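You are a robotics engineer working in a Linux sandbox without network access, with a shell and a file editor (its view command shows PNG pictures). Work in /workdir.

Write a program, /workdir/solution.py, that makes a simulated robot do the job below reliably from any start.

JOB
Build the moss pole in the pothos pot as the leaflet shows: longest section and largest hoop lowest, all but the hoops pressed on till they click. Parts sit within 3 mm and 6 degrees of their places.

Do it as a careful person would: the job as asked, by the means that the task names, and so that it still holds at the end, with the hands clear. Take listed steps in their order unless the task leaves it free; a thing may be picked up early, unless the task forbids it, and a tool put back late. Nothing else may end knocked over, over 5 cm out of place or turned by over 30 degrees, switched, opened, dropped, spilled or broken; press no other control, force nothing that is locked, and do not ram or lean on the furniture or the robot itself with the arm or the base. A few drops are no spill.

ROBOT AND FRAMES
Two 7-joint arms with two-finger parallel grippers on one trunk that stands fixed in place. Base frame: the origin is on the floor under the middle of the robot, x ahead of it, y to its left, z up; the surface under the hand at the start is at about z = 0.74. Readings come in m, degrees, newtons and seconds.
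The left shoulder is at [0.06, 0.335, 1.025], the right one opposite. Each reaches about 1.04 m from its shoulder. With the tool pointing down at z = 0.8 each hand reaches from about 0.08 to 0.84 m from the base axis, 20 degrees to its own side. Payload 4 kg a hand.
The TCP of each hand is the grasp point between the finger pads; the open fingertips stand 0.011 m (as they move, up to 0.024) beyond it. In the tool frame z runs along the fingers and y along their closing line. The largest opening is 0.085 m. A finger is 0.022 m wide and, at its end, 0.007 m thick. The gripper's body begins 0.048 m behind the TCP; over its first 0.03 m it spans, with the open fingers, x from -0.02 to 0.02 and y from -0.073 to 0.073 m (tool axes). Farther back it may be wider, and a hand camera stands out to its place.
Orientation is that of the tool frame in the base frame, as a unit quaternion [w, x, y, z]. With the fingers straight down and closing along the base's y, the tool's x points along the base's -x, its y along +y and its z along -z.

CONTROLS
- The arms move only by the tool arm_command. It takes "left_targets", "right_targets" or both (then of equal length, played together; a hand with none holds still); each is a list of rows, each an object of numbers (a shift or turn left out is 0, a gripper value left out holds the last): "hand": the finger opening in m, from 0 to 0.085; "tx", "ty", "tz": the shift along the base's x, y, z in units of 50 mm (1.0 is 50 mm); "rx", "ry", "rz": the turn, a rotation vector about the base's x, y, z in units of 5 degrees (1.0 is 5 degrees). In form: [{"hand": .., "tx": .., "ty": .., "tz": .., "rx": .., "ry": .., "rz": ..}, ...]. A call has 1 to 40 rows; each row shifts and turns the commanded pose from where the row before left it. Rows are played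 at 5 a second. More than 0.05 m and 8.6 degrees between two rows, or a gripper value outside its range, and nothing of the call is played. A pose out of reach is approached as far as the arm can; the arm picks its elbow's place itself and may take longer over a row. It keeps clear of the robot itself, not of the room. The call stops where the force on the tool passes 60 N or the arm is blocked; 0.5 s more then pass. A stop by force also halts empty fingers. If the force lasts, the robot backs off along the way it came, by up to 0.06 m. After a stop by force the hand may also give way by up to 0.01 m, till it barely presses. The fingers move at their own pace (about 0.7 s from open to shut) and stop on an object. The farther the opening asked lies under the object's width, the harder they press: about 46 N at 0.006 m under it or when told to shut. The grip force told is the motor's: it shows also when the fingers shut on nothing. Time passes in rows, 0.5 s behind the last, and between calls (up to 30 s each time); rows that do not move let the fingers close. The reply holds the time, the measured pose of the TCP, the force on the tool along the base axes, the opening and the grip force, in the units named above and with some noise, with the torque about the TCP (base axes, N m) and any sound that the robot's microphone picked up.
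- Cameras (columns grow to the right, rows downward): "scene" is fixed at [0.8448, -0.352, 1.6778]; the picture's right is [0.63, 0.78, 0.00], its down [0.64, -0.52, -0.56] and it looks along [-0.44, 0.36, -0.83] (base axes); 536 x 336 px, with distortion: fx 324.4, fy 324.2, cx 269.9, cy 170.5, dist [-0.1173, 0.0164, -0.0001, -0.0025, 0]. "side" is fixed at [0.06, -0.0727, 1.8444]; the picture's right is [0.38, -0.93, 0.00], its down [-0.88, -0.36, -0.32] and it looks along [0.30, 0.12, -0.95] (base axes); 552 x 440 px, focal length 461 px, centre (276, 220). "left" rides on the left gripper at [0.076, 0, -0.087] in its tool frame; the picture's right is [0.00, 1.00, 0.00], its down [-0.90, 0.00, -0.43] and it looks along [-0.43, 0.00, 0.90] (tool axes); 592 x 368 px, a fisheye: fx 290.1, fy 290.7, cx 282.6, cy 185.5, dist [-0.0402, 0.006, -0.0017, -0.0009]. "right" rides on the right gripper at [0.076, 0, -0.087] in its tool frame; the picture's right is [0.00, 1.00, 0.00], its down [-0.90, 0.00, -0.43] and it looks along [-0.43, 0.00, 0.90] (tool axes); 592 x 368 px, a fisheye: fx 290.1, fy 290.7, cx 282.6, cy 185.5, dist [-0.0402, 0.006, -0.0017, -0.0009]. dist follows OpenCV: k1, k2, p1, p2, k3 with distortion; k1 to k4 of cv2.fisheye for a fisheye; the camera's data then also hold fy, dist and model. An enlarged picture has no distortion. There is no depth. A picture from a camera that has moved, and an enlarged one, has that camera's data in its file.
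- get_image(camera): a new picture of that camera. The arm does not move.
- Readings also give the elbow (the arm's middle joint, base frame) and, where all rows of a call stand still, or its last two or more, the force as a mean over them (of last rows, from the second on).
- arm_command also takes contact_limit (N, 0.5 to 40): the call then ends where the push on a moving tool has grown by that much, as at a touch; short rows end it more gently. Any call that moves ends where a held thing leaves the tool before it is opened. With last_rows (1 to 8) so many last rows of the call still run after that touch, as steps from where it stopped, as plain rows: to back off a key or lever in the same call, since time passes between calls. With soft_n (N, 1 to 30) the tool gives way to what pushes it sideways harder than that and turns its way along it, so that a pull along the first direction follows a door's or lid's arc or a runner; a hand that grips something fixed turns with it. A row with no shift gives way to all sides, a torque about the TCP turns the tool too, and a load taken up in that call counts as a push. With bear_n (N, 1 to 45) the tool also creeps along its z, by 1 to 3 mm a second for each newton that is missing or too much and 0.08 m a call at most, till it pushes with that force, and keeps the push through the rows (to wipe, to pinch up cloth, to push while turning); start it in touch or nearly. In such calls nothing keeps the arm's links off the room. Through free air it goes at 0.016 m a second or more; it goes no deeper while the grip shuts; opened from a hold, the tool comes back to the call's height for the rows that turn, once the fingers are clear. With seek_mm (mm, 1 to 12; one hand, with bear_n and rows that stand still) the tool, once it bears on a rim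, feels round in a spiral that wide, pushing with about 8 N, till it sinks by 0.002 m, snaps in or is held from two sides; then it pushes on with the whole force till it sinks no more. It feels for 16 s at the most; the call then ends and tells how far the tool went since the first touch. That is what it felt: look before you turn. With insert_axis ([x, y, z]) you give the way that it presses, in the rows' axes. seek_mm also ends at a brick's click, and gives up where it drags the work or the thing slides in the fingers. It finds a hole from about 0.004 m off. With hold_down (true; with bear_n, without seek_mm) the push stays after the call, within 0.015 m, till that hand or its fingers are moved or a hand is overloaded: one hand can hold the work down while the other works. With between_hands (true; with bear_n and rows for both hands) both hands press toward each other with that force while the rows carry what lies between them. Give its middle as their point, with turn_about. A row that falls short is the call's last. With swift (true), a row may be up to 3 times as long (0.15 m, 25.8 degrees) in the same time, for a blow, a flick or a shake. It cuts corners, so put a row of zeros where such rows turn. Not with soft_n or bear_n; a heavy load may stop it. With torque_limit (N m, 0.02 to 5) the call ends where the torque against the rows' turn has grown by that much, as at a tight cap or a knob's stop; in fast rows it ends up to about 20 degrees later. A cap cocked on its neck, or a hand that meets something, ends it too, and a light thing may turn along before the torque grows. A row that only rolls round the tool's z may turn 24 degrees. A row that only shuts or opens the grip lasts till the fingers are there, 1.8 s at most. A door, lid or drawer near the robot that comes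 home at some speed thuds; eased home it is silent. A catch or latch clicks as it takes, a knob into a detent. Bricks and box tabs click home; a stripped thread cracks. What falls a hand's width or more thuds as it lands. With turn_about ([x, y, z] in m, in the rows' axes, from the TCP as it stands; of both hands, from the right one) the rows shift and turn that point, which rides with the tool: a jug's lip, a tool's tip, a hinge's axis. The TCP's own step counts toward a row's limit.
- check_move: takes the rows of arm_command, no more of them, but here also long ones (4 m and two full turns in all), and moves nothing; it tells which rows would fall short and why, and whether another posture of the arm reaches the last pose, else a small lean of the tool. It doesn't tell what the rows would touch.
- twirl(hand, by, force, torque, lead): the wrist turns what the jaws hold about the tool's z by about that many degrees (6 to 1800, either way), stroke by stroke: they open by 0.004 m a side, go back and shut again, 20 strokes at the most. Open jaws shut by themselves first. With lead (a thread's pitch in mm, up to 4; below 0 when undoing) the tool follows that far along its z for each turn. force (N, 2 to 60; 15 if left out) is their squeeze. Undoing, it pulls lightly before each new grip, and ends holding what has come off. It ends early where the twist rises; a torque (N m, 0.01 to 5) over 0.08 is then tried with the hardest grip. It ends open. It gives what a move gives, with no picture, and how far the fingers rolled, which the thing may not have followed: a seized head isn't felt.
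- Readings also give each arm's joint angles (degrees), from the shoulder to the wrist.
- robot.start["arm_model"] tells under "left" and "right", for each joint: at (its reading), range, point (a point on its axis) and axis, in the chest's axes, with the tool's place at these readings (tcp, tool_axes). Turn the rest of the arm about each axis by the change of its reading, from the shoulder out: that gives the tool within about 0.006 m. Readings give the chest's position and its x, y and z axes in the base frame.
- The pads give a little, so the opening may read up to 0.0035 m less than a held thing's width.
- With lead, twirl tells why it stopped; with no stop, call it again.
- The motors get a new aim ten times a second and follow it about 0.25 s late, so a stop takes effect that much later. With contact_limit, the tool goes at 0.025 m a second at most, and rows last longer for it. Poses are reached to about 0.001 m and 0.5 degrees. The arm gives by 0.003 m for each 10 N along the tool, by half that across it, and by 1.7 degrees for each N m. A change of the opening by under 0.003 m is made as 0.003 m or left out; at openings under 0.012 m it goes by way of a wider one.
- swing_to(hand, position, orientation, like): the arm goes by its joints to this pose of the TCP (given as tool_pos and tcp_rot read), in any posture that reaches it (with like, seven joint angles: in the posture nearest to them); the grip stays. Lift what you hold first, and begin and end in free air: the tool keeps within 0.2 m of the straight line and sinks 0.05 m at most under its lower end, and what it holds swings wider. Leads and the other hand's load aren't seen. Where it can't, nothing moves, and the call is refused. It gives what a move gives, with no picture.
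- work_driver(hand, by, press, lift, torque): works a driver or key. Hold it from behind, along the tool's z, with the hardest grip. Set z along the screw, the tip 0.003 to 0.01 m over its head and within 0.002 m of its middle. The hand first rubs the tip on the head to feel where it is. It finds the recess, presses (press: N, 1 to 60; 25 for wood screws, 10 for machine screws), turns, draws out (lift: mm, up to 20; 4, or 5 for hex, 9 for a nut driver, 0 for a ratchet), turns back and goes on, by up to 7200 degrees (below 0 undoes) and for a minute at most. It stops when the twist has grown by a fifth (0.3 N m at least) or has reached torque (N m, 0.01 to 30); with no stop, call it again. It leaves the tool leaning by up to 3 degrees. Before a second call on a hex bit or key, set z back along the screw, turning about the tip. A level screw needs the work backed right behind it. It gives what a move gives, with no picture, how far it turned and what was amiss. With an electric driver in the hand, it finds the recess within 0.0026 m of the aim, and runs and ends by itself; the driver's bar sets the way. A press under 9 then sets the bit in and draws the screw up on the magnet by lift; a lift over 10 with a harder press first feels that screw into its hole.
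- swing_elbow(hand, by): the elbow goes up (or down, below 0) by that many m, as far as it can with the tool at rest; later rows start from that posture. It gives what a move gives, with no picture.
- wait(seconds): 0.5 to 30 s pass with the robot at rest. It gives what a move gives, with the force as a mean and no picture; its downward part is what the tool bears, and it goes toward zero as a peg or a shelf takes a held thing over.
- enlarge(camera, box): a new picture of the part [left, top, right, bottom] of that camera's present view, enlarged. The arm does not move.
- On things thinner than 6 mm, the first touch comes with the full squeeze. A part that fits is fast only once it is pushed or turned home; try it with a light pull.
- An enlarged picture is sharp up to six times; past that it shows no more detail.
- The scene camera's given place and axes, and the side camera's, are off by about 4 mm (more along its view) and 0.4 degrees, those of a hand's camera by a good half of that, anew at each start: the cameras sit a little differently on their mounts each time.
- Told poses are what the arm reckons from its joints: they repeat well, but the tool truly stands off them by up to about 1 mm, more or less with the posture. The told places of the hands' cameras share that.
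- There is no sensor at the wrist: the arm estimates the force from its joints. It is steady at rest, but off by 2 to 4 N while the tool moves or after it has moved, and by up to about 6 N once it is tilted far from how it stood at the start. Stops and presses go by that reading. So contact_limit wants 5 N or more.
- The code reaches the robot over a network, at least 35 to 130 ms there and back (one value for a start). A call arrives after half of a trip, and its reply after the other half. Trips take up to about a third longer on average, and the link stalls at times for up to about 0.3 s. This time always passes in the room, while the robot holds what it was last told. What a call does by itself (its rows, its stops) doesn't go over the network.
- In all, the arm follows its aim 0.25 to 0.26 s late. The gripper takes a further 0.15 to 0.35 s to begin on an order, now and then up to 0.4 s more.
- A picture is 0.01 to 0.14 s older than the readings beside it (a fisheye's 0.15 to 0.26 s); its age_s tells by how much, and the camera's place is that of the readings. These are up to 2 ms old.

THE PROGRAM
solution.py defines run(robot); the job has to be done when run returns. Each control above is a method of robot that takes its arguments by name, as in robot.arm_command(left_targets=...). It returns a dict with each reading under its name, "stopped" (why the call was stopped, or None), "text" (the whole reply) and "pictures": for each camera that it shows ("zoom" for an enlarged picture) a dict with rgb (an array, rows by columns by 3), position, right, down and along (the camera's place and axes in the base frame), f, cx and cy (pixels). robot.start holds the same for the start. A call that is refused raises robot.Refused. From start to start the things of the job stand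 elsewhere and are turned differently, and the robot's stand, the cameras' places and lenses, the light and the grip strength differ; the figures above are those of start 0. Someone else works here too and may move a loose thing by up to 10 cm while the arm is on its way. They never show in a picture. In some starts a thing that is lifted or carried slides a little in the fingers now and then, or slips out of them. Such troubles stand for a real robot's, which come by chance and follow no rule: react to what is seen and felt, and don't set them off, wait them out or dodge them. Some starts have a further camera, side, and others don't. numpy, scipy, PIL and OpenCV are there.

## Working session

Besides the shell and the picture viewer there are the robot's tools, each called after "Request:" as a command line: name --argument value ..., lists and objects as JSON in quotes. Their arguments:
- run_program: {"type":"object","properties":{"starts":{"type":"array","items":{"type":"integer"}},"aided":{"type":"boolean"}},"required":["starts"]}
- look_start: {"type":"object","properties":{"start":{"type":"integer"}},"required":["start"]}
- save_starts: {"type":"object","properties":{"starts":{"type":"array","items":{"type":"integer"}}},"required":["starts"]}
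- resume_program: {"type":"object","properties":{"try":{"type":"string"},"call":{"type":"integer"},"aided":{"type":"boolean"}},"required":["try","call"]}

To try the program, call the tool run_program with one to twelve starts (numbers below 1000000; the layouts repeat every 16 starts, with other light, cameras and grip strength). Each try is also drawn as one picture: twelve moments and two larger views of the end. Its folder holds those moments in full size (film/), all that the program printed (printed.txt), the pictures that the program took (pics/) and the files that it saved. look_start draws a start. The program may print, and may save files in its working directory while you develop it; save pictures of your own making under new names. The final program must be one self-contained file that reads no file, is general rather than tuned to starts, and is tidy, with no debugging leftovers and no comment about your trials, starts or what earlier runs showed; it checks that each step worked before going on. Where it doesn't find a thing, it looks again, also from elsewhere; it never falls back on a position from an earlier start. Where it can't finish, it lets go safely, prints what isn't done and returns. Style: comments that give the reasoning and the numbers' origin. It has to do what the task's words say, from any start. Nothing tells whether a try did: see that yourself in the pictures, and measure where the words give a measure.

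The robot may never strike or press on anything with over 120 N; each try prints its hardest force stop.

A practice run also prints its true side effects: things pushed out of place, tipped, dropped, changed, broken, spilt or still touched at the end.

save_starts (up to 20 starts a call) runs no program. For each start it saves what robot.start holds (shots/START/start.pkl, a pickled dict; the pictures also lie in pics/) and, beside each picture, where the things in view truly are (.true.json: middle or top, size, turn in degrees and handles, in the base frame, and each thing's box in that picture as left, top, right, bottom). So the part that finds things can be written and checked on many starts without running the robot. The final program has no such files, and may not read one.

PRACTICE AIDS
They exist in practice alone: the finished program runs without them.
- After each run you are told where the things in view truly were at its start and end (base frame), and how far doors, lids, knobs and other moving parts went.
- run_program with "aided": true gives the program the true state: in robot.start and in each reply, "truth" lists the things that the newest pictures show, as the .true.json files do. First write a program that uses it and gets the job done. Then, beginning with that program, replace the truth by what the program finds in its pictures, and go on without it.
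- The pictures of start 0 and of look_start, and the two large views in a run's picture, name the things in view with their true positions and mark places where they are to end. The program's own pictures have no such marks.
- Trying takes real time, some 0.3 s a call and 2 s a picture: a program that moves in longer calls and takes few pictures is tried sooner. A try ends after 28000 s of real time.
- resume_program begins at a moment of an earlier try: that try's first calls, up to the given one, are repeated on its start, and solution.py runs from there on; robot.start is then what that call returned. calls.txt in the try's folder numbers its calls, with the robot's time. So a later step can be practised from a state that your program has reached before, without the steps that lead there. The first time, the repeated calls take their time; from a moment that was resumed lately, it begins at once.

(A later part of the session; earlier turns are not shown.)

```bash
cd /workdir; cat src/a_head.py src/b_parts.py src/c_list.py src/d_body.py
```

```text
"""Build the moss pole in the pothos pot.

The hand cameras survey the table. Every part is a solid of revolution, so one contour
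fit finds it on the table, in the fingers and on the pole. For each part a grasp is chosen
that serves both for picking it up and for setting it on; the part is lowered till it
seats, let go, and pressed with the fingertips till it clicks.

Lengths are in metres and angles in degrees unless a name or comment says otherwise.
"""
import itertools
from collections import namedtuple

import cv2
import numpy as np
from scipy import ndimage
from scipy.spatial import cKDTree
from scipy.spatial.transform import Rotation

MM = 0.001
EX, EY, UP = np.eye(3)
HANDS = ("left", "right")
TABLE_Z = 0.740             # from the task
BOARD_Z = TABLE_Z + 0.0085  # the boards under the parts are 8.5 mm thick


class Setback(Exception):
    """A step did not work; the caller looks again and tries anew."""


# ---------------------------------------------------------------- geometry

def unit(v):
    v = np.asarray(v, float)
    return v / (np.linalg.norm(v, axis=-1, keepdims=True) + 1e-12)


def heading(degrees):
    a = np.radians(degrees)
    return np.stack([np.cos(a), np.sin(a), np.zeros_like(a)], -1)


def leaning(tilt, towards):
    """The unit vector that leans from upright by tilt towards a heading."""
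    return UP * np.cos(np.radians(tilt)) + heading(towards) * np.sin(np.radians(tilt))


def angle(a, b):
    return np.degrees(np.arccos(np.clip(unit(a) @ unit(b), -1, 1)))


def turn(axis, degrees):
    return Rotation.from_rotvec(unit(axis) * np.radians(degrees)).as_matrix()


def turn_onto(a, b):
    """The least turn that takes direction a to direction b."""
    return turn(np.cross(a, b), angle(a, b))


def axes(z, x=None):
    """The frame with this z whose x comes nearest to the given one."""
    z = unit(z)
    if x is None:
        x = EX if abs(z[0]) < 0.9 else EY
    x = unit(x - z * (z @ x))
    return np.column_stack([x, np.cross(z, x), z])


def ramp(value, zero, one):
    return np.clip((value - zero) / (one - zero), 0, 1)


def thinned(points, cell):
    """One point for each occupied cube of that size."""
    keys = np.floor(points / cell).astype(np.int64) @ [1 << 40, 1 << 20, 1]
    return points[np.unique(keys, return_index=True)[1]]


class Pose:
    """A place p and axes R. A part's p is the middle of its foot, its z points up the pole."""

    def __init__(self, p, R):
        self.p, self.R = np.array(p, float), np.array(R, float)

    @property
    def z(self):
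        return self.R[:, 2]

    def __matmul__(self, other):
        return Pose(self.p + self.R @ other.p, self.R @ other.R)

    def inverse(self):
        return Pose(-self.p @ self.R, self.R.T)

    def outer(self, points):
        return np.asarray(points) @ self.R.T + self.p

    def inner(self, points):
        return (np.asarray(points) - self.p) @ self.R

    def shifted(self, by):
        return Pose(self.p + by, self.R)

    def along(self, distance):
        return self.p + self.z * distance


# ---------------------------------------------------------------- the parts

ANY, BLACK, COIR, GREEN, WHITE, YELLOW, TEAL = range(7)


class Solid:
    """A solid of revolution.

    The outline lists corners (radius mm, height mm, colour of the face that follows) from
    the foot outwards, up and back to the axis. A hoop has a ring besides: (radius, height,
    radius of its tube) in mm.
    """
    CELL = 0.25 * MM

    def __init__(self, outline, ring=None):
        outline = np.array(outline, float)
        self.corners, self.colours = outline[:, :2] * MM, outline[:, 2].astype(int)
        self.ring = None if ring is None else np.array(ring) * MM
        self.height = self.corners[:, 1].max()
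        self.radius = self.corners[:, 0].max() if ring is None else self.ring[0] + self.ring[2]
        cells = np.round(self.corners / self.CELL).astype(np.int32) + [0, 1]
        self.filled = np.zeros(cells.max(0)[::-1] + 2, np.uint8)
        cv2.fillPoly(self.filled, [cells], 1)
        self.filled = cv2.erode(self.filled, np.ones((5, 5)))    # so that no edge hides itself
        circles = self._circles(4 * MM)
        self.profile = cKDTree(circles)
        self.skin = np.concatenate([    # points all over the surface, 4 mm apart
            heading(np.linspace(0, 360, int(2 * np.pi * r / (4 * MM)) + 1, False)) * r + UP * z
            for r, z in circles])

    def _circles(self, spacing):
        circles = []
        for a, b in zip(self.corners, self.corners[1:]):
            circles += list(np.linspace(a, b, int(np.linalg.norm(b - a) / spacing) + 1, False))
        if self.ring is not None:
            circles += [self.ring[:2] + side * self.ring[2]
                        for side in np.array([[1, 0], [0, 1], [-1, 0]])]
        return np.array(circles)

    def distance(self, points):
        """How far points of the solid's own frame lie from its surface, up to 3 cm."""
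        flat = np.column_stack([np.hypot(points[:, 0], points[:, 1]), points[:, 2]])
        near = (flat[:, 0] < self.radius + 0.03) & (np.abs(flat[:, 1] - self.height / 2)
                                                    < self.height / 2 + 0.03)
        distance = np.full(len(points), 0.03)
        distance[near] = np.minimum(self.profile.query(flat[near])[0], 0.03)
        return distance

    def span(self, pose):
        """A few points that span the solid at a pose."""
        return pose.outer(self.skin[::11])

    def hides(self, eye, points, skip=1.5 * MM):
        """Which points the solid covers, seen from the eye; all in the solid's own frame."""
        rays = unit(eye - points)
        steps = skip + np.linspace(0, 1, 48) ** 1.6 * np.linalg.norm(eye - points, axis=1).min()
        probes = points[:, None] + rays[:, None] * steps[:, None]
        column = np.hypot(probes[..., 0], probes[..., 1]) / self.CELL + 0.5
        row = probes[..., 2] / self.CELL + 1.5
        rows, columns = self.filled.shape
        return self.filled[np.clip(row, 0, rows - 1).astype(int),
                           np.clip(column, 0, columns - 1).astype(int)].any(1)

    def contour(self, eye, spacing):
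        """The edges that show from the eye: points, their direction along the edge and
        across it (square to the view), and the colours behind and ahead of the edge."""
        found = []

        def add(points, along, across, behind, ahead):
            found.append([points, np.broadcast_to(along, points.shape),
                          np.broadcast_to(across, points.shape),
                          np.broadcast_to(behind, len(points)),
                          np.broadcast_to(ahead, len(points))])

        def circle(r, z):
            count = int(np.clip(2 * np.pi * r / spacing, 12, 72))
            out = heading(np.linspace(0, 360, count, False))
            points, along = out * r + UP * z, np.cross(UP, out)
            return points, out, along, unit(np.cross(along, points - eye))

        runs = np.roll(self.corners, -1, 0) - self.corners
        for i, (r, z) in enumerate(self.corners):
            if r == 0:
                continue
            points, out, along, across = circle(r, z)
            sides = np.full((2, len(points)), ANY)
            for face, away in ((i - 1, -1), (i, 1)):
                dr, dz = runs[face]
                faces_eye = ((out * dz - UP * dr) * (eye - points)).sum(1) > 0
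                ahead = ((out * dr + UP * dz) * away * across).sum(1) > 0
                sides[ahead[faces_eye].astype(int), faces_eye] = self.colours[face]
            keep = sides.any(0)
            add(points[keep], along[keep], across[keep], *sides[:, keep])
            # An outer wall also has two flanks, where the view grazes it.
            dr, dz = runs[i]
            cosine = (r + (eye[2] - z) * dr / max(dz, MM)) / (np.hypot(*eye[:2]) + 1e-9)
            if dz > 5 * MM and abs(cosine) < 1:
                count = int(dz / spacing) + 1
                share = ((np.arange(count) + 0.5) / count)[:, None]
                for side in (-1, 1):
                    out = heading(np.degrees(np.arctan2(eye[1], eye[0]) + side * np.arccos(cosine)))
                    add(out * (r + dr * share) + UP * (z + dz * share), unit(out * dr + UP * dz),
                        unit(out * dz - UP * dr), self.colours[i], ANY)
        if self.ring is not None:
            points, out, along, across = circle(*self.ring[:2])
            for side in (-1, 1):
                add(points + side * across * self.ring[2], along, side * across, GREEN, ANY)
        found = [np.concatenate(column) for column in zip(*found)]
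        seen = ~self.hides(eye, found[0])
        return [column[seen] for column in found]


# The sizes below were measured in enlarged pictures of the parts.

def section_solid(length):
    return Solid([(0, 32, ANY), (10.3, 32, ANY), (10.3, 0, BLACK), (20.8, 0, BLACK),
                  (21.2, 4, COIR), (22.9, 4.9, COIR), (22.9, length - 4.9, COIR),
                  (21.2, length - 4, BLACK), (20.8, length, BLACK), (8.9, length, BLACK),
                  (8.9, length + 28.5, BLACK), (7.5, length + 30, BLACK), (0, length + 30, BLACK)])


HUB = [(9.6, 0, GREEN), (18, 0, GREEN), (18, 14, GREEN), (9.5, 14, GREEN)]
HUB_ON_SPIGOT = [(0, 0, GREEN), (18, 0, GREEN), (18, 14, GREEN), (8.9, 14, BLACK),
                 (8.9, 28.5, BLACK), (7.5, 30, BLACK), (0, 30, BLACK)]
STAKE_PIN = [(0, 0, BLACK), (4.3, 0, BLACK), (5.9, 1.7, BLACK), (5.9, 44, BLACK)]
STAKE_HEAD = [(22, 44, BLACK), (22.9, 45, BLACK), (22.9, 53, BLACK), (22, 53.9, BLACK),
              (8.9, 53.9, BLACK), (8.9, 67.8, BLACK), (7.5, 69.2, BLACK), (0, 69.2, BLACK)]
CUP = Solid([(0, 17, ANY), (10.3, 17, ANY), (10.3, 0, WHITE), (18, 0, WHITE), (18, 16, WHITE),
             (24.45, 20, WHITE), (24.45, 52, WHITE), (21.45, 52, WHITE), (21.4, 21.3, WHITE),
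             (0, 21.3, WHITE)])
LID = Solid([(0, 10, YELLOW), (24.8, 10, YELLOW), (24.8, 0, YELLOW), (27.9, 0, YELLOW),
             (27.95, 12, YELLOW), (25.5, 15, YELLOW), (0, 15, YELLOW)])
POT = Solid([(0, 0, ANY), (55, 0, TEAL), (73.2, 86, TEAL), (69.1, 86, TEAL), (67.6, 75.4, ANY),
             (11, 75.4, BLACK), (11, 85.5, BLACK), (7.7, 85.5, BLACK), (6.4, 83.8, ANY),
             (6.4, 40, ANY), (0, 40, ANY)])

# A place to hold a part: the height on it of the pads' lowest corner, its width there, the
# leans of the tool from the part's axis that keep the fingers off the rest of it, and by how
# much the fingers open wider. The better grips are listed first.
Grip = namedtuple("Grip", "low width leans slack", defaults=[0.014])
UP_TO_LEVEL = (0, 15, 30, 40, 50, 60, 70, 80, 90)
PAST_LEVEL = UP_TO_LEVEL + (105, 120)

# solid, fitted: its shape when loose, and what shows of it on the pole.
# tilts: how it may lie; the first is how it rests on flat ground.
# support: the share of its outline that a right fit usually finds; wrong fits get a third.
# seat: the height on it at which the next part's foot ends.
# press: the opening at which the fingertips press it home; None for a hoop.
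# short: how far above its seat it may be let go.
Part = namedtuple("Part", "name solid fitted tilts support grips seat press short", defaults=[0])


def section(name, length):
    solid = section_solid(length)
    grips = [Grip((length + 2) * MM, 0.018, UP_TO_LEVEL), Grip((length - 26) * MM, 0.045, PAST_LEVEL),
             Grip((length + 10) * MM, 0.018, UP_TO_LEVEL, 6 * MM), Grip(6 * MM, 0.045, PAST_LEVEL[6:], 8 * MM)]
    return Part(name, solid, solid, (90, 0), 0.55, grips, length * MM, 0.0)


def hoop(name, radius):
    ring = (radius, 2.6, 2.4)
    grips = [Grip(2.5 * MM, 0.036, (0, 12, 24)), Grip(5 * MM, 0.036, (0, 12, 24))]
    return Part(name, Solid(HUB, ring), Solid(HUB_ON_SPIGOT, ring), (0, 14), 0.7, grips, 0.014, None)


STAKE_GRIPS = [Grip(0.0555, 0.018, UP_TO_LEVEL), Grip(0.039, 0.045, PAST_LEVEL),
               Grip(0.0555, 0.018, UP_TO_LEVEL, 6 * MM)]
POTHOS = Part("pot", POT, POT, (0,), 0.3, [], 0.0421, None)
PARTS = [    # in the leaflet's order
    # The stake's pin is 44 mm long; it slides down the last 18 mm, so the hand stays over the leaves.
    Part("stake", Solid(STAKE_PIN + STAKE_HEAD), Solid([(0, 44, BLACK)] + STAKE_HEAD), (68.5, 90, 130),
         0.6, STAKE_GRIPS, 0.0539, 0.0, 0.018),
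    section("long section", 80), hoop("large hoop", 57.85),
    section("medium section", 62), hoop("medium hoop", 49.85),
    section("short section", 44), hoop("small hoop", 41.85),
    Part("cup", CUP, CUP, (0, 90), 0.7, [Grip(0.026, 0.0485, PAST_LEVEL)], 0.042, 0.038),
    Part("lid", LID, LID, (0, 15), 0.7, [Grip(3 * MM, 0.056, (0, 12, 20, 28))], 0.015, 0.0)]

# ---------------------------------------------------------------- the robot's shape

FULL_OPENING = 0.085
CAMERA_AT = np.array([0.076, 0.0, -0.087])     # in the tool frame, from the task
CAMERA_AXES = axes([-0.43, 0.0, 0.903], EY)    # right, down, along


def tip_reach(opening):
    """How far the fingertips stand beyond the TCP: 11 mm open, 24 mm shut, on a 57 mm link."""
    return 0.011 + 0.057 * (np.sqrt(1 - ((opening - 0.011) / 0.114) ** 2) - 0.76)


def finger_boxes(opening):
    """Fingers and palm as boxes (low corner, high corner, rounding) in the tool frame."""
    half, tip = opening / 2 / MM, tip_reach(opening) / MM
    finger = np.array([
        [-11, half, tip - 38, 11, half + 8, tip, 0],                     # pad
        [-7.5, half, tip - 45, 7.5, half + 15, tip - 6.5, 0],            # its backing
        [-15, half + 2, tip - 55, 15, half + 30, tip - 42, 4],           # knuckle
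        [-20, max(half - 4, 0), tip - 72, 20, half + 33, tip - 48, 4],   # links
        [-20, 0, -95, 20, 70, tip - 72, 4]])
    twin = finger[:, [0, 4, 2, 3, 1, 5, 6]] * [1, -1, 1, 1, -1, 1, 1]
    return np.vstack([finger, twin, [-20, -38, -80, 20, 38, -48, 2]]) * MM


WRIST_BOXES = MM * np.array([
    [-40, -40, -180, 40, 40, -70, 25],     # gripper's base
    [-53, -25, -123, -20, 25, -77, 3],     # box on its back
    [62, -18, -116, 99, 18, -78, 4],       # camera
    [30, -15, -130, 85, 15, -98, 4],       # its bracket
    [0, -47, -185, 75, 47, -120, 15],      # wrist module
    [-47, -47, -356, 47, 47, -130, 40]])   # wrist


def box_distance(points, boxes):
    """The least distance of the points from the boxes; below zero inside one."""
    if not len(points):
        return np.inf
    middle, half = (boxes[:, :3] + boxes[:, 3:6]) / 2, (boxes[:, 3:6] - boxes[:, :3]) / 2
    over = np.abs(points[:, None] - middle) - (half - boxes[:, 6:])
    outside = np.sqrt(np.square(np.maximum(over, 0)).sum(2))
    return (outside + np.minimum(over.max(2), 0) - boxes[:, 6]).min()


def segment_distance(points, a, b):
    share = np.clip((points - a) @ (b - a) / ((b - a) @ (b - a)), 0, 1)
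    return np.linalg.norm(points - a - share[:, None] * (b - a), axis=1)


def about_z(a):
    return np.array([[np.cos(a), -np.sin(a), 0], [np.sin(a), np.cos(a), 0], [0, 0, 1]])


def about_y(a):
    return np.array([[np.cos(a), 0, np.sin(a)], [0, 1, 0], [-np.sin(a), 0, np.cos(a)]])


class Arm:
    """Kinematics of one arm, with the lengths and ranges of robot.start["arm_model"]."""
    UPPER, FORE, HAND = 0.4208, 0.3143, 0.3093
    LOW = np.array([-175, -126, -175, 2, -175, -117, -175])
    HIGH = np.array([175, 126, 175, 145, 175, 117, 175])
    TOOL_AT_ZERO = np.diag([-1.0, -1.0, 1.0])
    RADIUS = 0.05

    def __init__(self, hand, chest):
        side = 1 if hand == "left" else -1
        self.shoulder = np.asarray(chest) + [0.06, 0.33 * side, 0]
        self.sign = np.array([-side, 1, side, 1, side, 1, side])

    def forward(self, joints):
        """The tool's pose and the places of elbow and wrist."""
        a = np.radians(joints) * self.sign
        upper = about_z(a[0]) @ about_y(a[1])
        fore = upper @ about_z(a[2]) @ about_y(a[3])
        tool = fore @ about_z(a[4]) @ about_y(a[5]) @ about_z(a[6]) @ self.TOOL_AT_ZERO
        elbow = self.shoulder + self.UPPER * upper[:, 2]
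        wrist = elbow + self.FORE * fore[:, 2]
        return Pose(wrist + self.HAND * tool[:, 2], tool), elbow, wrist

    def spare(self, joints):
        """Degrees to the nearest end stop. A nearly straight elbow has little reach in
        hand, so its bend counts a third."""
        return min((joints - self.LOW).min(), (self.HIGH - joints).min(), joints[3] / 3)

    def posture(self, tool):
        """Joint angles for the pose with the elbow up, clear of table and wall; or None."""
        d = tool.along(-self.HAND) - self.shoulder
        reach = np.linalg.norm(d)
        cosine = (reach ** 2 - self.UPPER ** 2 - self.FORE ** 2) / (2 * self.UPPER * self.FORE)
        if abs(cosine) > 1:
            return None
        bend, swivel = np.arccos(cosine), np.arctan2(d[1], d[0])
        lift = np.arccos(d[2] / reach) - np.arctan2(self.FORE * np.sin(bend),
                                                    self.UPPER + self.FORE * cosine)
        m = (about_z(swivel) @ about_y(lift + bend)).T @ tool.R @ self.TOOL_AT_ZERO
        for way in (1, -1):
            joints = self.sign * np.degrees([
                swivel, lift, 0, bend, np.arctan2(way * m[1, 2], way * m[0, 2]),
                way * np.arccos(np.clip(m[2, 2], -1, 1)),
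                np.arctan2(way * m[2, 1], -way * m[2, 0])])
            if abs(joints[4]) < 125 and self.spare(joints) > 3:
                return joints
        return None
```

```bash
cd /workdir; cat src/e_pic.py src/f_survey.py
```

```text
# ---------------------------------------------------------------- pictures and contour fits

def table_grey(images):
    """The colour in which a camera shows the grey table: the commonest pale tint."""
    pixels = np.concatenate([cv2.blur(rgb, (5, 5))[20:220:4, 80:500:4].reshape(-1, 3)
                             for rgb in images]).astype(float)
    pixels = pixels[(pixels.min(1) > 50) & (pixels.max(1) < 250)]
    tints, tint = np.log(pixels[:, ::2] / pixels[:, 1:2]), np.zeros(2)
    for radius in (0.3, 0.2, 0.1, 0.05, 0.05):
        distance = np.linalg.norm(tints - tint, axis=1)
        near = distance <= max(radius, np.percentile(distance, 5))
        tint = np.median(tints[near], 0)
    return np.median(pixels[near], 0)


def tints(rgb):
    """Redness, yellowness and brightness of colours in which the table is (1, 1, 1)."""
    red, green, blue = np.moveaxis(rgb + np.float32(0.05), -1, 0)
    return np.log(red / green), np.log(green / blue), np.maximum(red, green) - np.float32(0.05)


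def likeness(rgb):
    """How well colours fit each material, 0 to 1, in the order ANY, BLACK ... TEAL.

    Measured (redness, yellowness, brightness): black (0, 0, 0.35), coir (0.33, 0.37, 0.8),
    board (0.15, 0.26, 1.15), hoop (-0.4, 0.4, 0.8), lid (0.2, 1.3, 1.3), pot (-0.25, -0.05, 0.7).
    """
    red, yellow, bright = tints(rgb)
    plain = ramp(np.hypot(red, yellow), 0.24, 0.12)
    return np.stack([
        np.ones_like(red),
        plain * ramp(bright, 0.78, 0.5),
        ramp(red, 0.2, 0.29) * ramp(yellow, 0.75, 0.55) * ramp(bright, 1.3, 1.05),
        ramp(red, 0.1, -0.15) * ramp(yellow - 0.3 * red, 0.08, 0.2) * ramp(yellow, 0.85, 0.6),
        plain * ramp(bright, 0.3, 0.6),
        ramp(yellow, 0.6, 0.95) * ramp(red, -0.05, 0.08) * ramp(red, 0.45, 0.33),
        ramp(red, -0.07, -0.18) * ramp(yellow, 0.12, 0.0)], -1)


class Picture:
    """A hand camera's view: its lens and pose, what the hand covers, and the balanced colours.

    load is the solid that the hand holds and its pose in the tool frame.
    """

    def __init__(self, lens, camera, tool, opening, load=None, rgb=None):
        self.lens, self.camera, self.tool = lens, camera, tool
        self.opening, self.load, self.rgb = opening, load, rgb
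        self.focal = np.array([lens["f"], lens.get("fy", lens["f"])])
        self.centre = np.array([lens["cx"], lens["cy"]])
        self.size = np.array(lens["rgb"].shape[1::-1])
        self.fisheye = lens["dist"] if lens.get("model") == "fisheye" else None
        self._blurs = {}

    def in_hand(self):
        """The same picture with the tool frame for its world, to fit what the hand holds."""
        return Picture(self.lens, self.tool.inverse() @ self.camera, Pose(np.zeros(3), np.eye(3)),
                       self.opening, rgb=self.rgb)

    def pixels(self, points):
        local = self.camera.inner(points)
        if self.fisheye is None:
            return local[..., :2] / np.maximum(local[..., 2:], 1e-4) * self.focal + self.centre
        off_axis = np.linalg.norm(local[..., :2], axis=-1, keepdims=True) + 1e-9
        a = np.arctan2(off_axis, local[..., 2:])
        a = a * np.polyval([*self.fisheye[::-1], 1], a * a)
        return local[..., :2] / off_axis * a * self.focal + self.centre

    def shows(self, points):
        pixels = self.pixels(points)
        seen = ((pixels > 3) & (pixels < self.size - 4)).all(1)
        if self.fisheye is not None:    # the lens's circle ends at about 300 px
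            seen &= np.linalg.norm(pixels - self.centre, axis=1) < 280
        if self.opening is not None:
            seen[seen] = ~hand_hides(self.tool.inner(self.camera.p), self.tool.inner(points[seen]),
                                     self.opening, self.load)
        return seen

    def sample(self, pixels, blur):
        blur = round(blur * 2) / 2
        if blur not in self._blurs:
            self._blurs[blur] = cv2.GaussianBlur(self.rgb, (0, 0), blur + 0.1)
        return cv2.remap(self._blurs[blur], np.float32(pixels), None, cv2.INTER_LINEAR,
                         borderMode=cv2.BORDER_REPLICATE)


def hand_hides(eye, points, opening, load):
    """Which points the fingers or their load cover; all in the tool frame."""
    if not len(points):
        return np.zeros(0, bool)
    boxes = np.vstack([finger_boxes(opening), WRIST_BOXES[:1]])
    rays = (points - eye)[:, None] + 1e-9
    first, second = (boxes[:, :3] - MM - eye) / rays, (boxes[:, 3:6] + MM - eye) / rays
    enter, leave = np.minimum(first, second).max(2), np.maximum(first, second).min(2)
    hidden = ((enter < leave) & (enter < 1) & (leave > 0)).any(1)
    if load is not None:
        solid, grip = load
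        hidden |= solid.hides(grip.inner(eye), grip.inner(points))
    return hidden


class OpenPads:
    """Edges of the fully open finger pads as the hand's own camera sees them (tool frame).

    They stand in for a solid in a fit, which tells how the camera sits on its mount.
    """
    height = radius = 0.04

    @staticmethod
    def contour(eye, spacing):
        half, tip = FULL_OPENING / 2 / MM, tip_reach(FULL_OPENING) / MM
        lines = MM * np.array([[[-11, half, tip - 30], [-11, half, tip - 5]],
                               [[-7, half, tip - 0.3], [7, half, tip - 0.3]],
                               [[9.8, half + 1.5, tip - 1], [9.8, half + 5.5, tip - 1]]])
        lines = np.concatenate([lines, lines * [1, -1, 1]])
        points = np.linspace(lines[:, 0], lines[:, 1], 10).reshape(-1, 3)
        along = np.tile(unit(lines[:, 1] - lines[:, 0]), (10, 1))
        across = unit(np.cross(along, points - eye))
        middle = np.sign(points[:, 1:2]) * EY * (half + 4) * MM + UP * (tip - 19) * MM
        across *= np.sign(((points - middle) * across).sum(1, keepdims=True))
        return points, along, across, np.full(len(points), BLACK), np.full(len(points), ANY)


Edges = namedtuple("Edges", "slope place strength noise outline")
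Fit = namedtuple("Fit", "pose support count")


def edges_near(solid, pose, picture, search):
    """For each visible contour point, the picture's three best edges within search of it.

    slope tells how the point moves across the edge for a shift and a turn of the solid.
    """
    middle = pose.along(solid.height / 2)
    pixel = np.linalg.norm(middle - picture.camera.p) / picture.focal[0]
    points, along, across, behind, ahead = solid.contour(pose.inner(picture.camera.p),
                                                         max(2 * MM, 3 * pixel))
    seen = picture.shows(pose.outer(points))
    if seen.sum() < 5:
        return None
    points, behind, ahead = pose.outer(points[seen]), behind[seen], ahead[seen]
    along, across = along[seen] @ pose.R.T, across[seen] @ pose.R.T

    step = max(search / 14, 0.6 * pixel)
    aside = int(np.ceil(max(0.8 * MM, 1.6 * pixel) / step))    # where a face's colour is read
    reach = int(np.ceil(search / step)) + aside + 1
    offsets = np.arange(-reach, reach + 1) * step
    at = picture.pixels(points)
    run = (picture.pixels(points + across * MM) - at) / MM
    sideways = (picture.pixels(points + along * MM) - at) / MM * 2 * step
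    line = at[:, None] + run[:, None] * offsets[:, None]
    strips = [picture.sample(line + k * sideways[:, None], 0.8 * step / pixel) for k in (-1, 0, 1)]
    colour = sum(strips) / 3
    change = np.linalg.norm(np.gradient(colour, axis=1), axis=2)
    crossing = np.linalg.norm(strips[2] - strips[0], axis=2) / 4

    # An edge counts for its contrast against the local brightness, if it runs the right way
    # and has the right colours at its sides.
    like, rows = likeness(colour), np.arange(len(points))
    inner = slice(aside, -aside)
    strength = (change / (colour.mean(2) + 0.15) * max(1, 1.5 * pixel / step))[:, inner] ** 2
    strength = strength / (strength + 0.06 ** 2)
    strength *= (change ** 2 / (change ** 2 + 2 * crossing ** 2 + 1e-9))[:, inner]
    before, after = like[:, :-2 * aside], like[:, 2 * aside:]
    strength *= (0.25 + 0.75 * before[rows, :, behind]) * (0.25 + 0.75 * after[rows, :, ahead])
    outline = (behind == ANY) | (ahead == ANY)
    beyond = np.where((behind == ANY)[:, None], before[rows, :, ahead], after[rows, :, behind])
    strength *= 1 - 0.4 * beyond * (outline & (behind + ahead != WHITE))[:, None]
    left, top, right = (change[:, aside + k:len(offsets) - aside + k] for k in (-1, 0, 1))
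    strength *= (top > left) & (top >= right)
    place = offsets[inner] + step * (right - left) / (2 * np.maximum(2 * top - left - right, 1e-6))
    best = np.argsort(-strength, axis=1)[:, :3]
    return Edges(np.hstack([across, np.cross(points - middle, across) @ pose.R[:, :2]]),
                 np.take_along_axis(place, best, 1), np.take_along_axis(strength, best, 1),
                 np.full(len(points), np.hypot(0.35 * MM, 0.55 * pixel)), outline)


def agreement(edges, moves, slack):
    """For trial moves of the solid: the weight of each edge, and how far off it then lies."""
    miss = edges.place - (moves @ edges.slope.T)[..., None]
    return edges.strength * np.exp(-0.5 * miss ** 2 / (edges.noise ** 2 + slack ** 2)[:, None]), miss


def fit(solid, guess, pictures, search, shift=0.03, tilt=30.0):
    """Fit the solid's contour to the pictures.

    search is how far off the guess may be; shift (one value, or one for each axis) and tilt
    say how far the guess is trusted. support is the share of the outline that lies on
    edges, count the number of contour points in view.
    """
    rng = np.random.default_rng(0)
    pose = guess
    size = max(solid.radius, solid.height / 2)
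    spread = np.r_[np.broadcast_to(shift, 3), np.radians([tilt, tilt])]
    for passed, search in enumerate((search, max(search / 2, 2 * MM), 2 * MM)):
        found = [e for e in (edges_near(solid, pose, p, search) for p in pictures) if e]
        if not found:
            return Fit(guess, 0.0, 0)
        edges = Edges(*(np.concatenate(column) for column in zip(*found)))
        strayed = np.r_[pose.along(solid.height / 2) - guess.along(solid.height / 2),
                        np.cross(guess.z, pose.z) @ pose.R[:, :2]]
        # Neighbouring points err alike, so a picture counts as some 30 measurements.
        worth = min(1.0, 30 * len(found) / len(edges.noise))

        def merit(moves, slack):
            return (worth * agreement(edges, moves, slack)[0].max(2).sum(1)
                    - 0.5 * np.square((strayed + moves) / spread).sum(1))

        moves = np.zeros((1, 5))
        if passed == 0:
            scale = np.minimum(spread, search / 2 / np.array([1, 1, 1, size, size]))
            trials = rng.normal(size=(300, 5)) * scale
            moves = np.vstack([moves, trials[np.argsort(-merit(trials, search / 5))[:6]]])
        for slack in search * np.repeat([0.25, 0.12, 0.05, 0] if passed < 2 else [0.1, 0], 3):
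            weight, miss = agreement(edges, moves, slack)
            weight *= weight / (weight.sum(2, keepdims=True) + 1e-9)
            weight *= worth / (edges.noise ** 2 + slack ** 2)[:, None]
            stiffness = (edges.slope.T * weight.sum(2)[:, None]) @ edges.slope + np.diag(spread ** -2)
            pull = (weight * miss).sum(2) @ edges.slope - (strayed + moves) / spread ** 2
            moves = moves + np.linalg.solve(stiffness, pull[..., None])[..., 0]
        move = moves[np.argmax(merit(moves, 0))]
        R = pose.R @ Rotation.from_rotvec([*move[3:], 0]).as_matrix()
        pose = Pose(pose.along(solid.height / 2) + move[:3] - R[:, 2] * solid.height / 2, R)
    on_edge = agreement(edges, move[None], 0.3 * MM)[0][0].max(1)[edges.outline]
    return Fit(pose, on_edge.sum() / (len(on_edge) + 10), len(edges.noise))


def find(solid, guess, pictures, usual, upright=False):
    """Fit a solid that may be 2 cm and, unless it stands upright, 30 degrees off the guess.
    Returns its pose, or None if nothing like it shows."""
    rng, tilt = np.random.default_rng(0), 0.5 if upright else 30.0
    best = fit(solid, guess, pictures, 8 * MM, tilt=tilt)
    for tries in range(40):
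        if best.support > usual * (0.9 - tries / 100):
            break
        R = Rotation.from_rotvec(rng.normal(size=3) * tilt / 2, degrees=True).as_matrix() @ guess.R
        middle = guess.along(solid.height / 2) + rng.normal(size=3) * 0.01
        trial = fit(solid, Pose(middle - R[:, 2] * solid.height / 2, R), pictures, 10 * MM, tilt=tilt)
        best = max(best, trial, key=lambda result: result.support)
    return best.pose if best.support > 0.55 * usual else None


def along_spokes(solid, pose, pictures):
    """A hoop's pose, turned so that its x runs along its two spokes."""
    ways = np.arange(0.0, 180, 2)
    radii = np.linspace(0.022, solid.ring[0] - 6 * MM, 8)
    points = pose.outer(heading(ways)[:, None] * np.r_[radii, -radii][:, None] + UP * solid.ring[1])
    green = sum(likeness(picture.sample(picture.pixels(points), 1.5))[..., GREEN].mean(1)
                for picture in pictures)
    green = ndimage.gaussian_filter1d(green, 1.5, mode="wrap")
    return Pose(pose.p, pose.R @ turn(UP, ways[green.argmax()]))

# ---------------------------------------------------------------- the table from above

class Grid:
    """Square cells over the table: rows run along x, columns along y."""

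    def __init__(self, low, high, cell):
        self.low, self.cell = np.array(low, float), cell
        self.shape = tuple(np.round((np.array(high) - low) / cell).astype(int) + 1)

    def places(self, cells, z):
        xy = self.low + np.asarray(cells) * self.cell
        return np.concatenate([xy, np.broadcast_to(z, xy.shape[:-1])[..., None]], -1)

    def all_places(self, z):
        return self.places(np.moveaxis(np.indices(self.shape), 0, -1), z)

    def at(self, layer, points):
        cells = np.clip((points[..., :2] - self.low) / self.cell + 0.5, 0, np.array(self.shape) - 1)
        return layer[cells[..., 0].astype(int), cells[..., 1].astype(int)]


class Plan:
    """A picture laid flat on the table. Laid on any higher level it is the same, only shrunk
    towards the spot under the camera."""

    def __init__(self, picture):
        self.eye = picture.camera.p
        reach = (self.eye[2] - TABLE_Z) * np.array([1.0, 1.15])    # to 45 and 49 degrees
        self.grid = Grid(self.eye[:2] - reach, self.eye[:2] + reach, 2 * MM)
        places = self.grid.all_places(TABLE_Z)
        self.rgb = picture.sample(picture.pixels(places), 0.5)
        coarse = places[::4, ::4]
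        seen = picture.shows(coarse.reshape(-1, 3)).reshape(coarse.shape[:2])
        self.seen = cv2.resize(cv2.erode(np.float32(seen), None), self.grid.shape[::-1])

    def on(self, grid, z, layer):
        """A layer of this plan, laid on a grid at height z."""
        stretch = (self.eye[2] - TABLE_Z) / (self.eye[2] - z)
        start = (self.eye[:2] + (grid.low - self.eye[:2]) * stretch - self.grid.low) / self.grid.cell
        k = stretch * grid.cell / self.grid.cell
        return cv2.warpAffine(layer, np.array([[k, 0, start[1]], [0, k, start[0]]]),
                              grid.shape[::-1], flags=cv2.INTER_LINEAR | cv2.WARP_INVERSE_MAP)


def mean_layer(plans, layers, grid, z):
    """The mean of the plans' layers at a level, each where it was seen."""
    total = sum(plan.on(grid, z, layer * plan.seen[..., None]) for plan, layer in zip(plans, layers))
    return np.atleast_3d(total) / np.atleast_3d(sum(plan.on(grid, z, plan.seen) for plan in plans) + 0.2)


def surface_points(plans, ground):
    """Points on what stands on the table: the places where the plans of one camera agree.

    Levels are swept upwards. Plain surfaces give no points, but their edges and prints do.
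    Plans taken along one line agree on a stripe along it at any level, so the agreement has
    to hold both between the survey's rows and between its columns.
    """
    eyes = np.array([plan.eye for plan in plans])
    grid = Grid((0.16, eyes[:, 1].min() - 0.22), (0.88, eyes[:, 1].max() + 0.26), 2.5 * MM)
    table, layers = cv2.erode(np.float32(ground.table), np.ones((5, 5))), []
    for plan in plans:
        seen = plan.seen * ground.at(table, plan.grid.all_places(0.0))
        detail = np.sqrt(plan.rgb)
        detail -= cv2.GaussianBlur(detail, (0, 0), 3)
        energy = cv2.GaussianBlur(np.square(detail).sum(2), (0, 0), 2)
        layers.append(np.dstack([detail * (seen / np.sqrt(energy + 0.015 ** 2))[..., None], seen]))
    lines = [np.argmax(np.abs(eyes[:, k, None] - eyes[:, k]) < 0.03, axis=1) for k in (0, 1)]
    top = eyes[:, 2].min()
    # Even steps of parallax, 6 mm of height at the table.
    levels = top - 1 / np.arange(1 / (top - TABLE_Z + 8 * MM), 1 / (top - 0.93), 0.028)
    match = np.ones((len(levels), *grid.shape), np.float32)
    for i, z in enumerate(levels):
        laid = [plan.on(grid, z, layer) for plan, layer in zip(plans, layers)]
        all_pairs = sum(laid) ** 2
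        for line in lines:
            pairs = all_pairs - sum(sum(laid[j] for j in np.flatnonzero(line == k)) ** 2
                                    for k in set(line))
            pairs = cv2.GaussianBlur(pairs, (0, 0), 1.3)
            products = pairs[..., 0] + pairs[..., 1] + pairs[..., 2]
            match[i] = np.minimum(match[i], products / (pairs[..., 3] + 5))
    middle = match[1:-1]
    level, row, column = np.nonzero((middle > 0.3) & (middle > match[:-2]) & (middle >= match[2:]))
    points = grid.places(np.column_stack([row, column]), levels[level + 1])
    # A line of sight meets one surface only: keep what wins it in most of the plans. The
    # ground is favoured, since parallel edges on it also match each other at false heights.
    raised = points[:, 2] > BOARD_Z + 10 * MM
    score = middle[level, row, column] * np.where(raised, 1, 1.5)
    votes, voters = np.zeros((2, len(points)))
    for plan in plans:
        stretch = (plan.eye[2] - TABLE_Z) / (plan.eye[2] - points[:, 2:])
        cell = plan.grid.at(np.arange(plan.seen.size).reshape(plan.seen.shape),
                            plan.eye + (points - plan.eye) * stretch)
        best = np.zeros(plan.seen.size, np.float32)
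        np.maximum.at(best, cell, score)
        best = cv2.dilate(best.reshape(plan.seen.shape), None).ravel()
        seen = plan.seen.ravel()[cell] > 0.5
        voters += seen
        votes += seen & (score > 0.75 * best[cell])
    points = points[raised & (votes > 0.7 * voters)]
    return points[cKDTree(points).query_ball_point(points, 8 * MM, return_length=True) >= 10]


def leaf_points(plans, pot):
    """The pothos's leaves. They are too glossy to match by print, so each patch is put at the
    level where the plans agree best on what is leaf green."""
    grid = Grid(pot.p[:2] - 0.17, pot.p[:2] + 0.17, 3 * MM)
    plans = sorted(plans, key=lambda plan: np.linalg.norm(plan.eye[:2] - pot.p[:2]))[:12]
    layers = []
    for plan in plans:
        red, yellow, _ = tints(plan.rgb)
        layers.append((ramp(red, -0.02, -0.1) * ramp(yellow, 0.05, 0.2))[..., None])
    levels = np.arange(0.835, 0.90, 4 * MM)
    leafy = np.array([mean_layer(plans, layers, grid, z)[..., 0] for z in levels])
    crisp = (ndimage.gaussian_filter(leafy ** 3, (0, 4, 4))
             / (ndimage.gaussian_filter(leafy, (0, 4, 4)) + 0.02))
    best = crisp.argmax(0)
    leaves = ndimage.binary_opening(np.take_along_axis(leafy, best[None], 0)[0] > 0.5, np.ones((4, 4)))
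    return grid.all_places(levels[best])[ndimage.binary_dilation(leaves)]


def leaflet_points(points):
    """The whole leaflet, from points on its lower part. It is 0.42 m wide and rises by
    0.265 m while it leans back by 0.19 m."""
    lean = np.array([0.19, 0.265])
    points = points[(points[:, 0] > 0.55) & (np.abs(points[:, 1]) < 0.42)]
    on_it, back = points[:0], EX
    for way in heading(np.arange(-20.0, 21)):
        foot = points @ way - (points[:, 2] - TABLE_Z) * lean[0] / lean[1]
        counts, bins = np.histogram(foot, np.arange(0.5, 0.9, 4 * MM))
        near = np.abs(foot - bins[np.convolve(counts, [1, 1, 1], "same").argmax()] - 2 * MM) < 6 * MM
        if near.sum() > len(on_it):
            on_it, back, distance = points[near], way, np.median(foot[near])
    if len(on_it) < 200:
        return points[:0]
    across = np.cross(UP, back)
    up, side = np.mgrid[0:1:41j, -0.22:0.22:56j].reshape(2, -1, 1)
    middle = np.mean(np.percentile(on_it @ across, [3, 97]))
    return back * (distance + up * lean[0]) + UP * (TABLE_Z + up * lean[1]) + across * (middle + side)


class Ground(Grid):
    """The table itself: its front edge, the foot of the wall, the boards, and how each level
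    above it is coloured."""
    LEVELS = np.arange(0.743, 0.87, 6 * MM)

    def __init__(self, plans):
        super().__init__((0.13, -0.75), (0.91, 0.81), 3 * MM)
        rgb = mean_layer(plans, [plan.rgb for plan in plans], self, TABLE_Z + 3 * MM)
        red, yellow, bright = tints(rgb)
        # The table is brighter than the floor before it; the wall's foot is a dark line.
        self.front = self._line(np.roll(bright, -3, 0) - np.roll(bright, 3, 0), 0,
                                np.arange(0.15, 0.45, 2 * MM), np.arange(-0.4, 0.6, 0.01))
        self.wall = self._line(np.minimum(np.roll(bright, -6, 1), np.roll(bright, 6, 1)) - bright,
                               -90, np.arange(0.42, 0.72, 2 * MM), np.arange(0.35, 0.85, 0.01))
        places = self.all_places(TABLE_Z)
        self.table = (places @ self.front[0] > self.front[1]) & (places @ self.wall[0] < self.wall[1])
        wood = self.table & (np.abs(red - 0.15) < 0.08) & (np.abs(yellow - 0.28) < 0.14) & (bright > 0.7)
        wood = cv2.morphologyEx(np.uint8(wood), cv2.MORPH_OPEN, np.ones((5, 5)))
        board = np.zeros(self.shape, np.uint8)
        for outline in cv2.findContours(wood, cv2.RETR_EXTERNAL, cv2.CHAIN_APPROX_SIMPLE)[0]:
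            if cv2.contourArea(outline) * self.cell ** 2 > 0.02:
                cv2.fillConvexPoly(board, np.int32(cv2.boxPoints(cv2.minAreaRect(outline)).round()), 1)
        self.near_board = cv2.dilate(board, None) > 0
        self.to_edge = self.cell * (ndimage.distance_transform_edt(board & self.table)
                                    + ndimage.distance_transform_edt(~self.near_board & self.table))
        layers = []
        for plan in plans:
            like = likeness(plan.rgb)
            # The cup is as grey as the table, but its rim is a thin bright line.
            rim = cv2.morphologyEx(plan.rgb[..., 2], cv2.MORPH_TOPHAT, np.ones((5, 5)))
            like[..., WHITE] *= 0.4 + 0.6 * ramp(rim, 0.02, 0.15)
            layers.append(np.float32(like))
        self.colours = np.array([np.moveaxis(mean_layer(plans, layers, self, z), -1, 0)
                                 for z in self.LEVELS])

    def _line(self, layer, facing, distances, stretch):
        """The strongest straight line in a layer, as its normal and its distance."""
        lines = []
        for way in facing + np.arange(-8.0, 8.1):
            points = heading(way) * distances[:, None, None] + heading(way + 90) * stretch[:, None]
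            strength = np.percentile(self.at(layer, points), 35, axis=1)
            lines.append((strength.max(), way, distances[strength.argmax()]))
        _, way, distance = max(lines)
        return heading(way), distance

    def likely_poses(self, solid, tilts, count):
        """Poses in which the solid, lying on the table, has its colours inside its outline
        and others outside it; the best first."""
        margin = int(max(solid.radius, solid.height / 2) * 1.3 / self.cell) + 3
        rows, columns = np.array(self.shape) - 2 * margin
        best, attitude, poses = np.zeros((rows, columns), np.float32), np.zeros((rows, columns), int), []
        for tilt in tilts:
            for towards in np.linspace(0, 360, int(23 * np.sin(np.radians(tilt))) + 1, False):
                R = axes(leaning(tilt, towards))
                lowest = (solid.skin @ R.T)[:, 2].min()
                pose = Pose((BOARD_Z - 3 * MM - lowest) * UP - R[:, 2] * [1, 1, 0] * solid.height / 2, R)
                points, _, across, behind, ahead = solid.contour(pose.inner(UP * 3), 8 * MM)
                keep = np.flatnonzero((behind == ANY) | (ahead == ANY) | (solid is CUP))
                keep = keep[::len(keep) // 50 + 1]
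                outward = (across * np.where(ahead == ANY, 1, -1)[:, None])[keep]
                colour = np.maximum(behind, ahead)[keep]
                if tilt == 0:    # a standing section shows only its black end
                    colour[colour == COIR] = BLACK
                score = np.zeros_like(best)
                for offset, count_it in ((-2 * MM, np.add), (6 * MM, np.subtract)):
                    probes = pose.outer(points[keep] + outward * offset)
                    cells = np.round(probes[:, :2] / self.cell).astype(int) + margin
                    levels = np.abs(probes[:, 2:] - self.LEVELS).argmin(1)
                    for (i, j), level, c in zip(cells, levels, colour):
                        count_it(score, self.colours[level, c, i:i + rows, j:j + columns], out=score)
                score /= len(keep)
                attitude[score > best] = len(poses)
                best = np.maximum(best, score)
                poses.append(pose)
        best *= cv2.dilate(np.uint8(self.table), np.ones((9, 9)))[margin:-margin, margin:-margin]
        peaks = np.argwhere((best == cv2.dilate(best, np.ones((7, 7)))) & (best > 0.05))
        peaks = peaks[np.argsort(-best[tuple(peaks.T)])[:count]]
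        return [poses[attitude[tuple(peak)]].shifted(self.places(peak + margin, 0.0)) for peak in peaks]


def clutter_points(plans, ground, things):
    """All that stands about besides the things of the job, filled in down to its base."""
    points = np.concatenate([surface_points(plans[hand], ground) for hand in HANDS])
    points = points[ground.at(ground.table, points)]
    leaflet = leaflet_points(points)
    pot = things[POTHOS.name][1]
    skins = np.concatenate([pose.outer(solid.skin) for solid, pose in things.values()])
    points = points[(cKDTree(skins[:, :2]).query(points[:, :2])[0] > 7 * MM)
                    & ((np.linalg.norm((points - pot.p)[:, :2], axis=1) > 0.135) | (points[:, 2] < 0.81))]
    # False matches come as specks and thin stripes; a real thing is somewhere 15 mm wide.
    cells = tuple(np.round((points[:, :2] - ground.low) / ground.cell).astype(int).T)
    covered = np.zeros(ground.shape, bool)
    covered[cells] = True
    covered |= ndimage.binary_closing(covered, np.ones((3, 3)))
    real = ndimage.binary_propagation(ndimage.binary_erosion(covered, np.ones((5, 5))),
                                      mask=ndimage.binary_dilation(covered, iterations=2))
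    points = points[real[cells]]
    leaves = leaf_points(plans["left"] + plans["right"], pot)
    stalks = leaves[np.linalg.norm((leaves - pot.p)[:, :2], axis=1) < 0.07]
    found = [leaflet, leaves]
    for tops, base in ((points, BOARD_Z), (stalks, pot.p[2] + POT.height)):
        columns = (thinned(tops, 4 * MM)[:, None] - np.arange(0, 0.2, 8 * MM)[:, None] * UP)
        found.append(columns[columns[..., 2] > base])
    return thinned(np.concatenate(found), 4 * MM)


def best_views(pictures, solid, pose, count=5):
    """The pictures that show the solid best: whole, and from near."""
    skin = solid.span(pose)
    return sorted(pictures, key=lambda picture: -picture.shows(skin).mean()
                  / np.linalg.norm(picture.camera.p - pose.p))[:count]


def spot_all(ground, pictures, wanted):
    """Find the wanted parts in a survey: {name: Fit}. One place holds only one part."""
    fits = []
    for part in wanted:
        for guess in ground.likely_poses(part.solid, part.tilts, 6):
            views = best_views(pictures, part.solid, guess)
            fits.append((part, fit(part.solid, guess, views, 10 * MM,
                                   tilt=0.3 if part.solid is POT else 20)))
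    found, taken = {}, []
    for part, result in sorted(fits, key=lambda item: -item[1].support / item[0].support):
        middle = result.pose.along(part.solid.height / 2)
        if (part.name not in found and result.support > 0.45 * part.support
                and all(np.linalg.norm(middle - other) > 0.025 for other in taken)):
            found[part.name] = result
            taken.append(middle)
    return found
```

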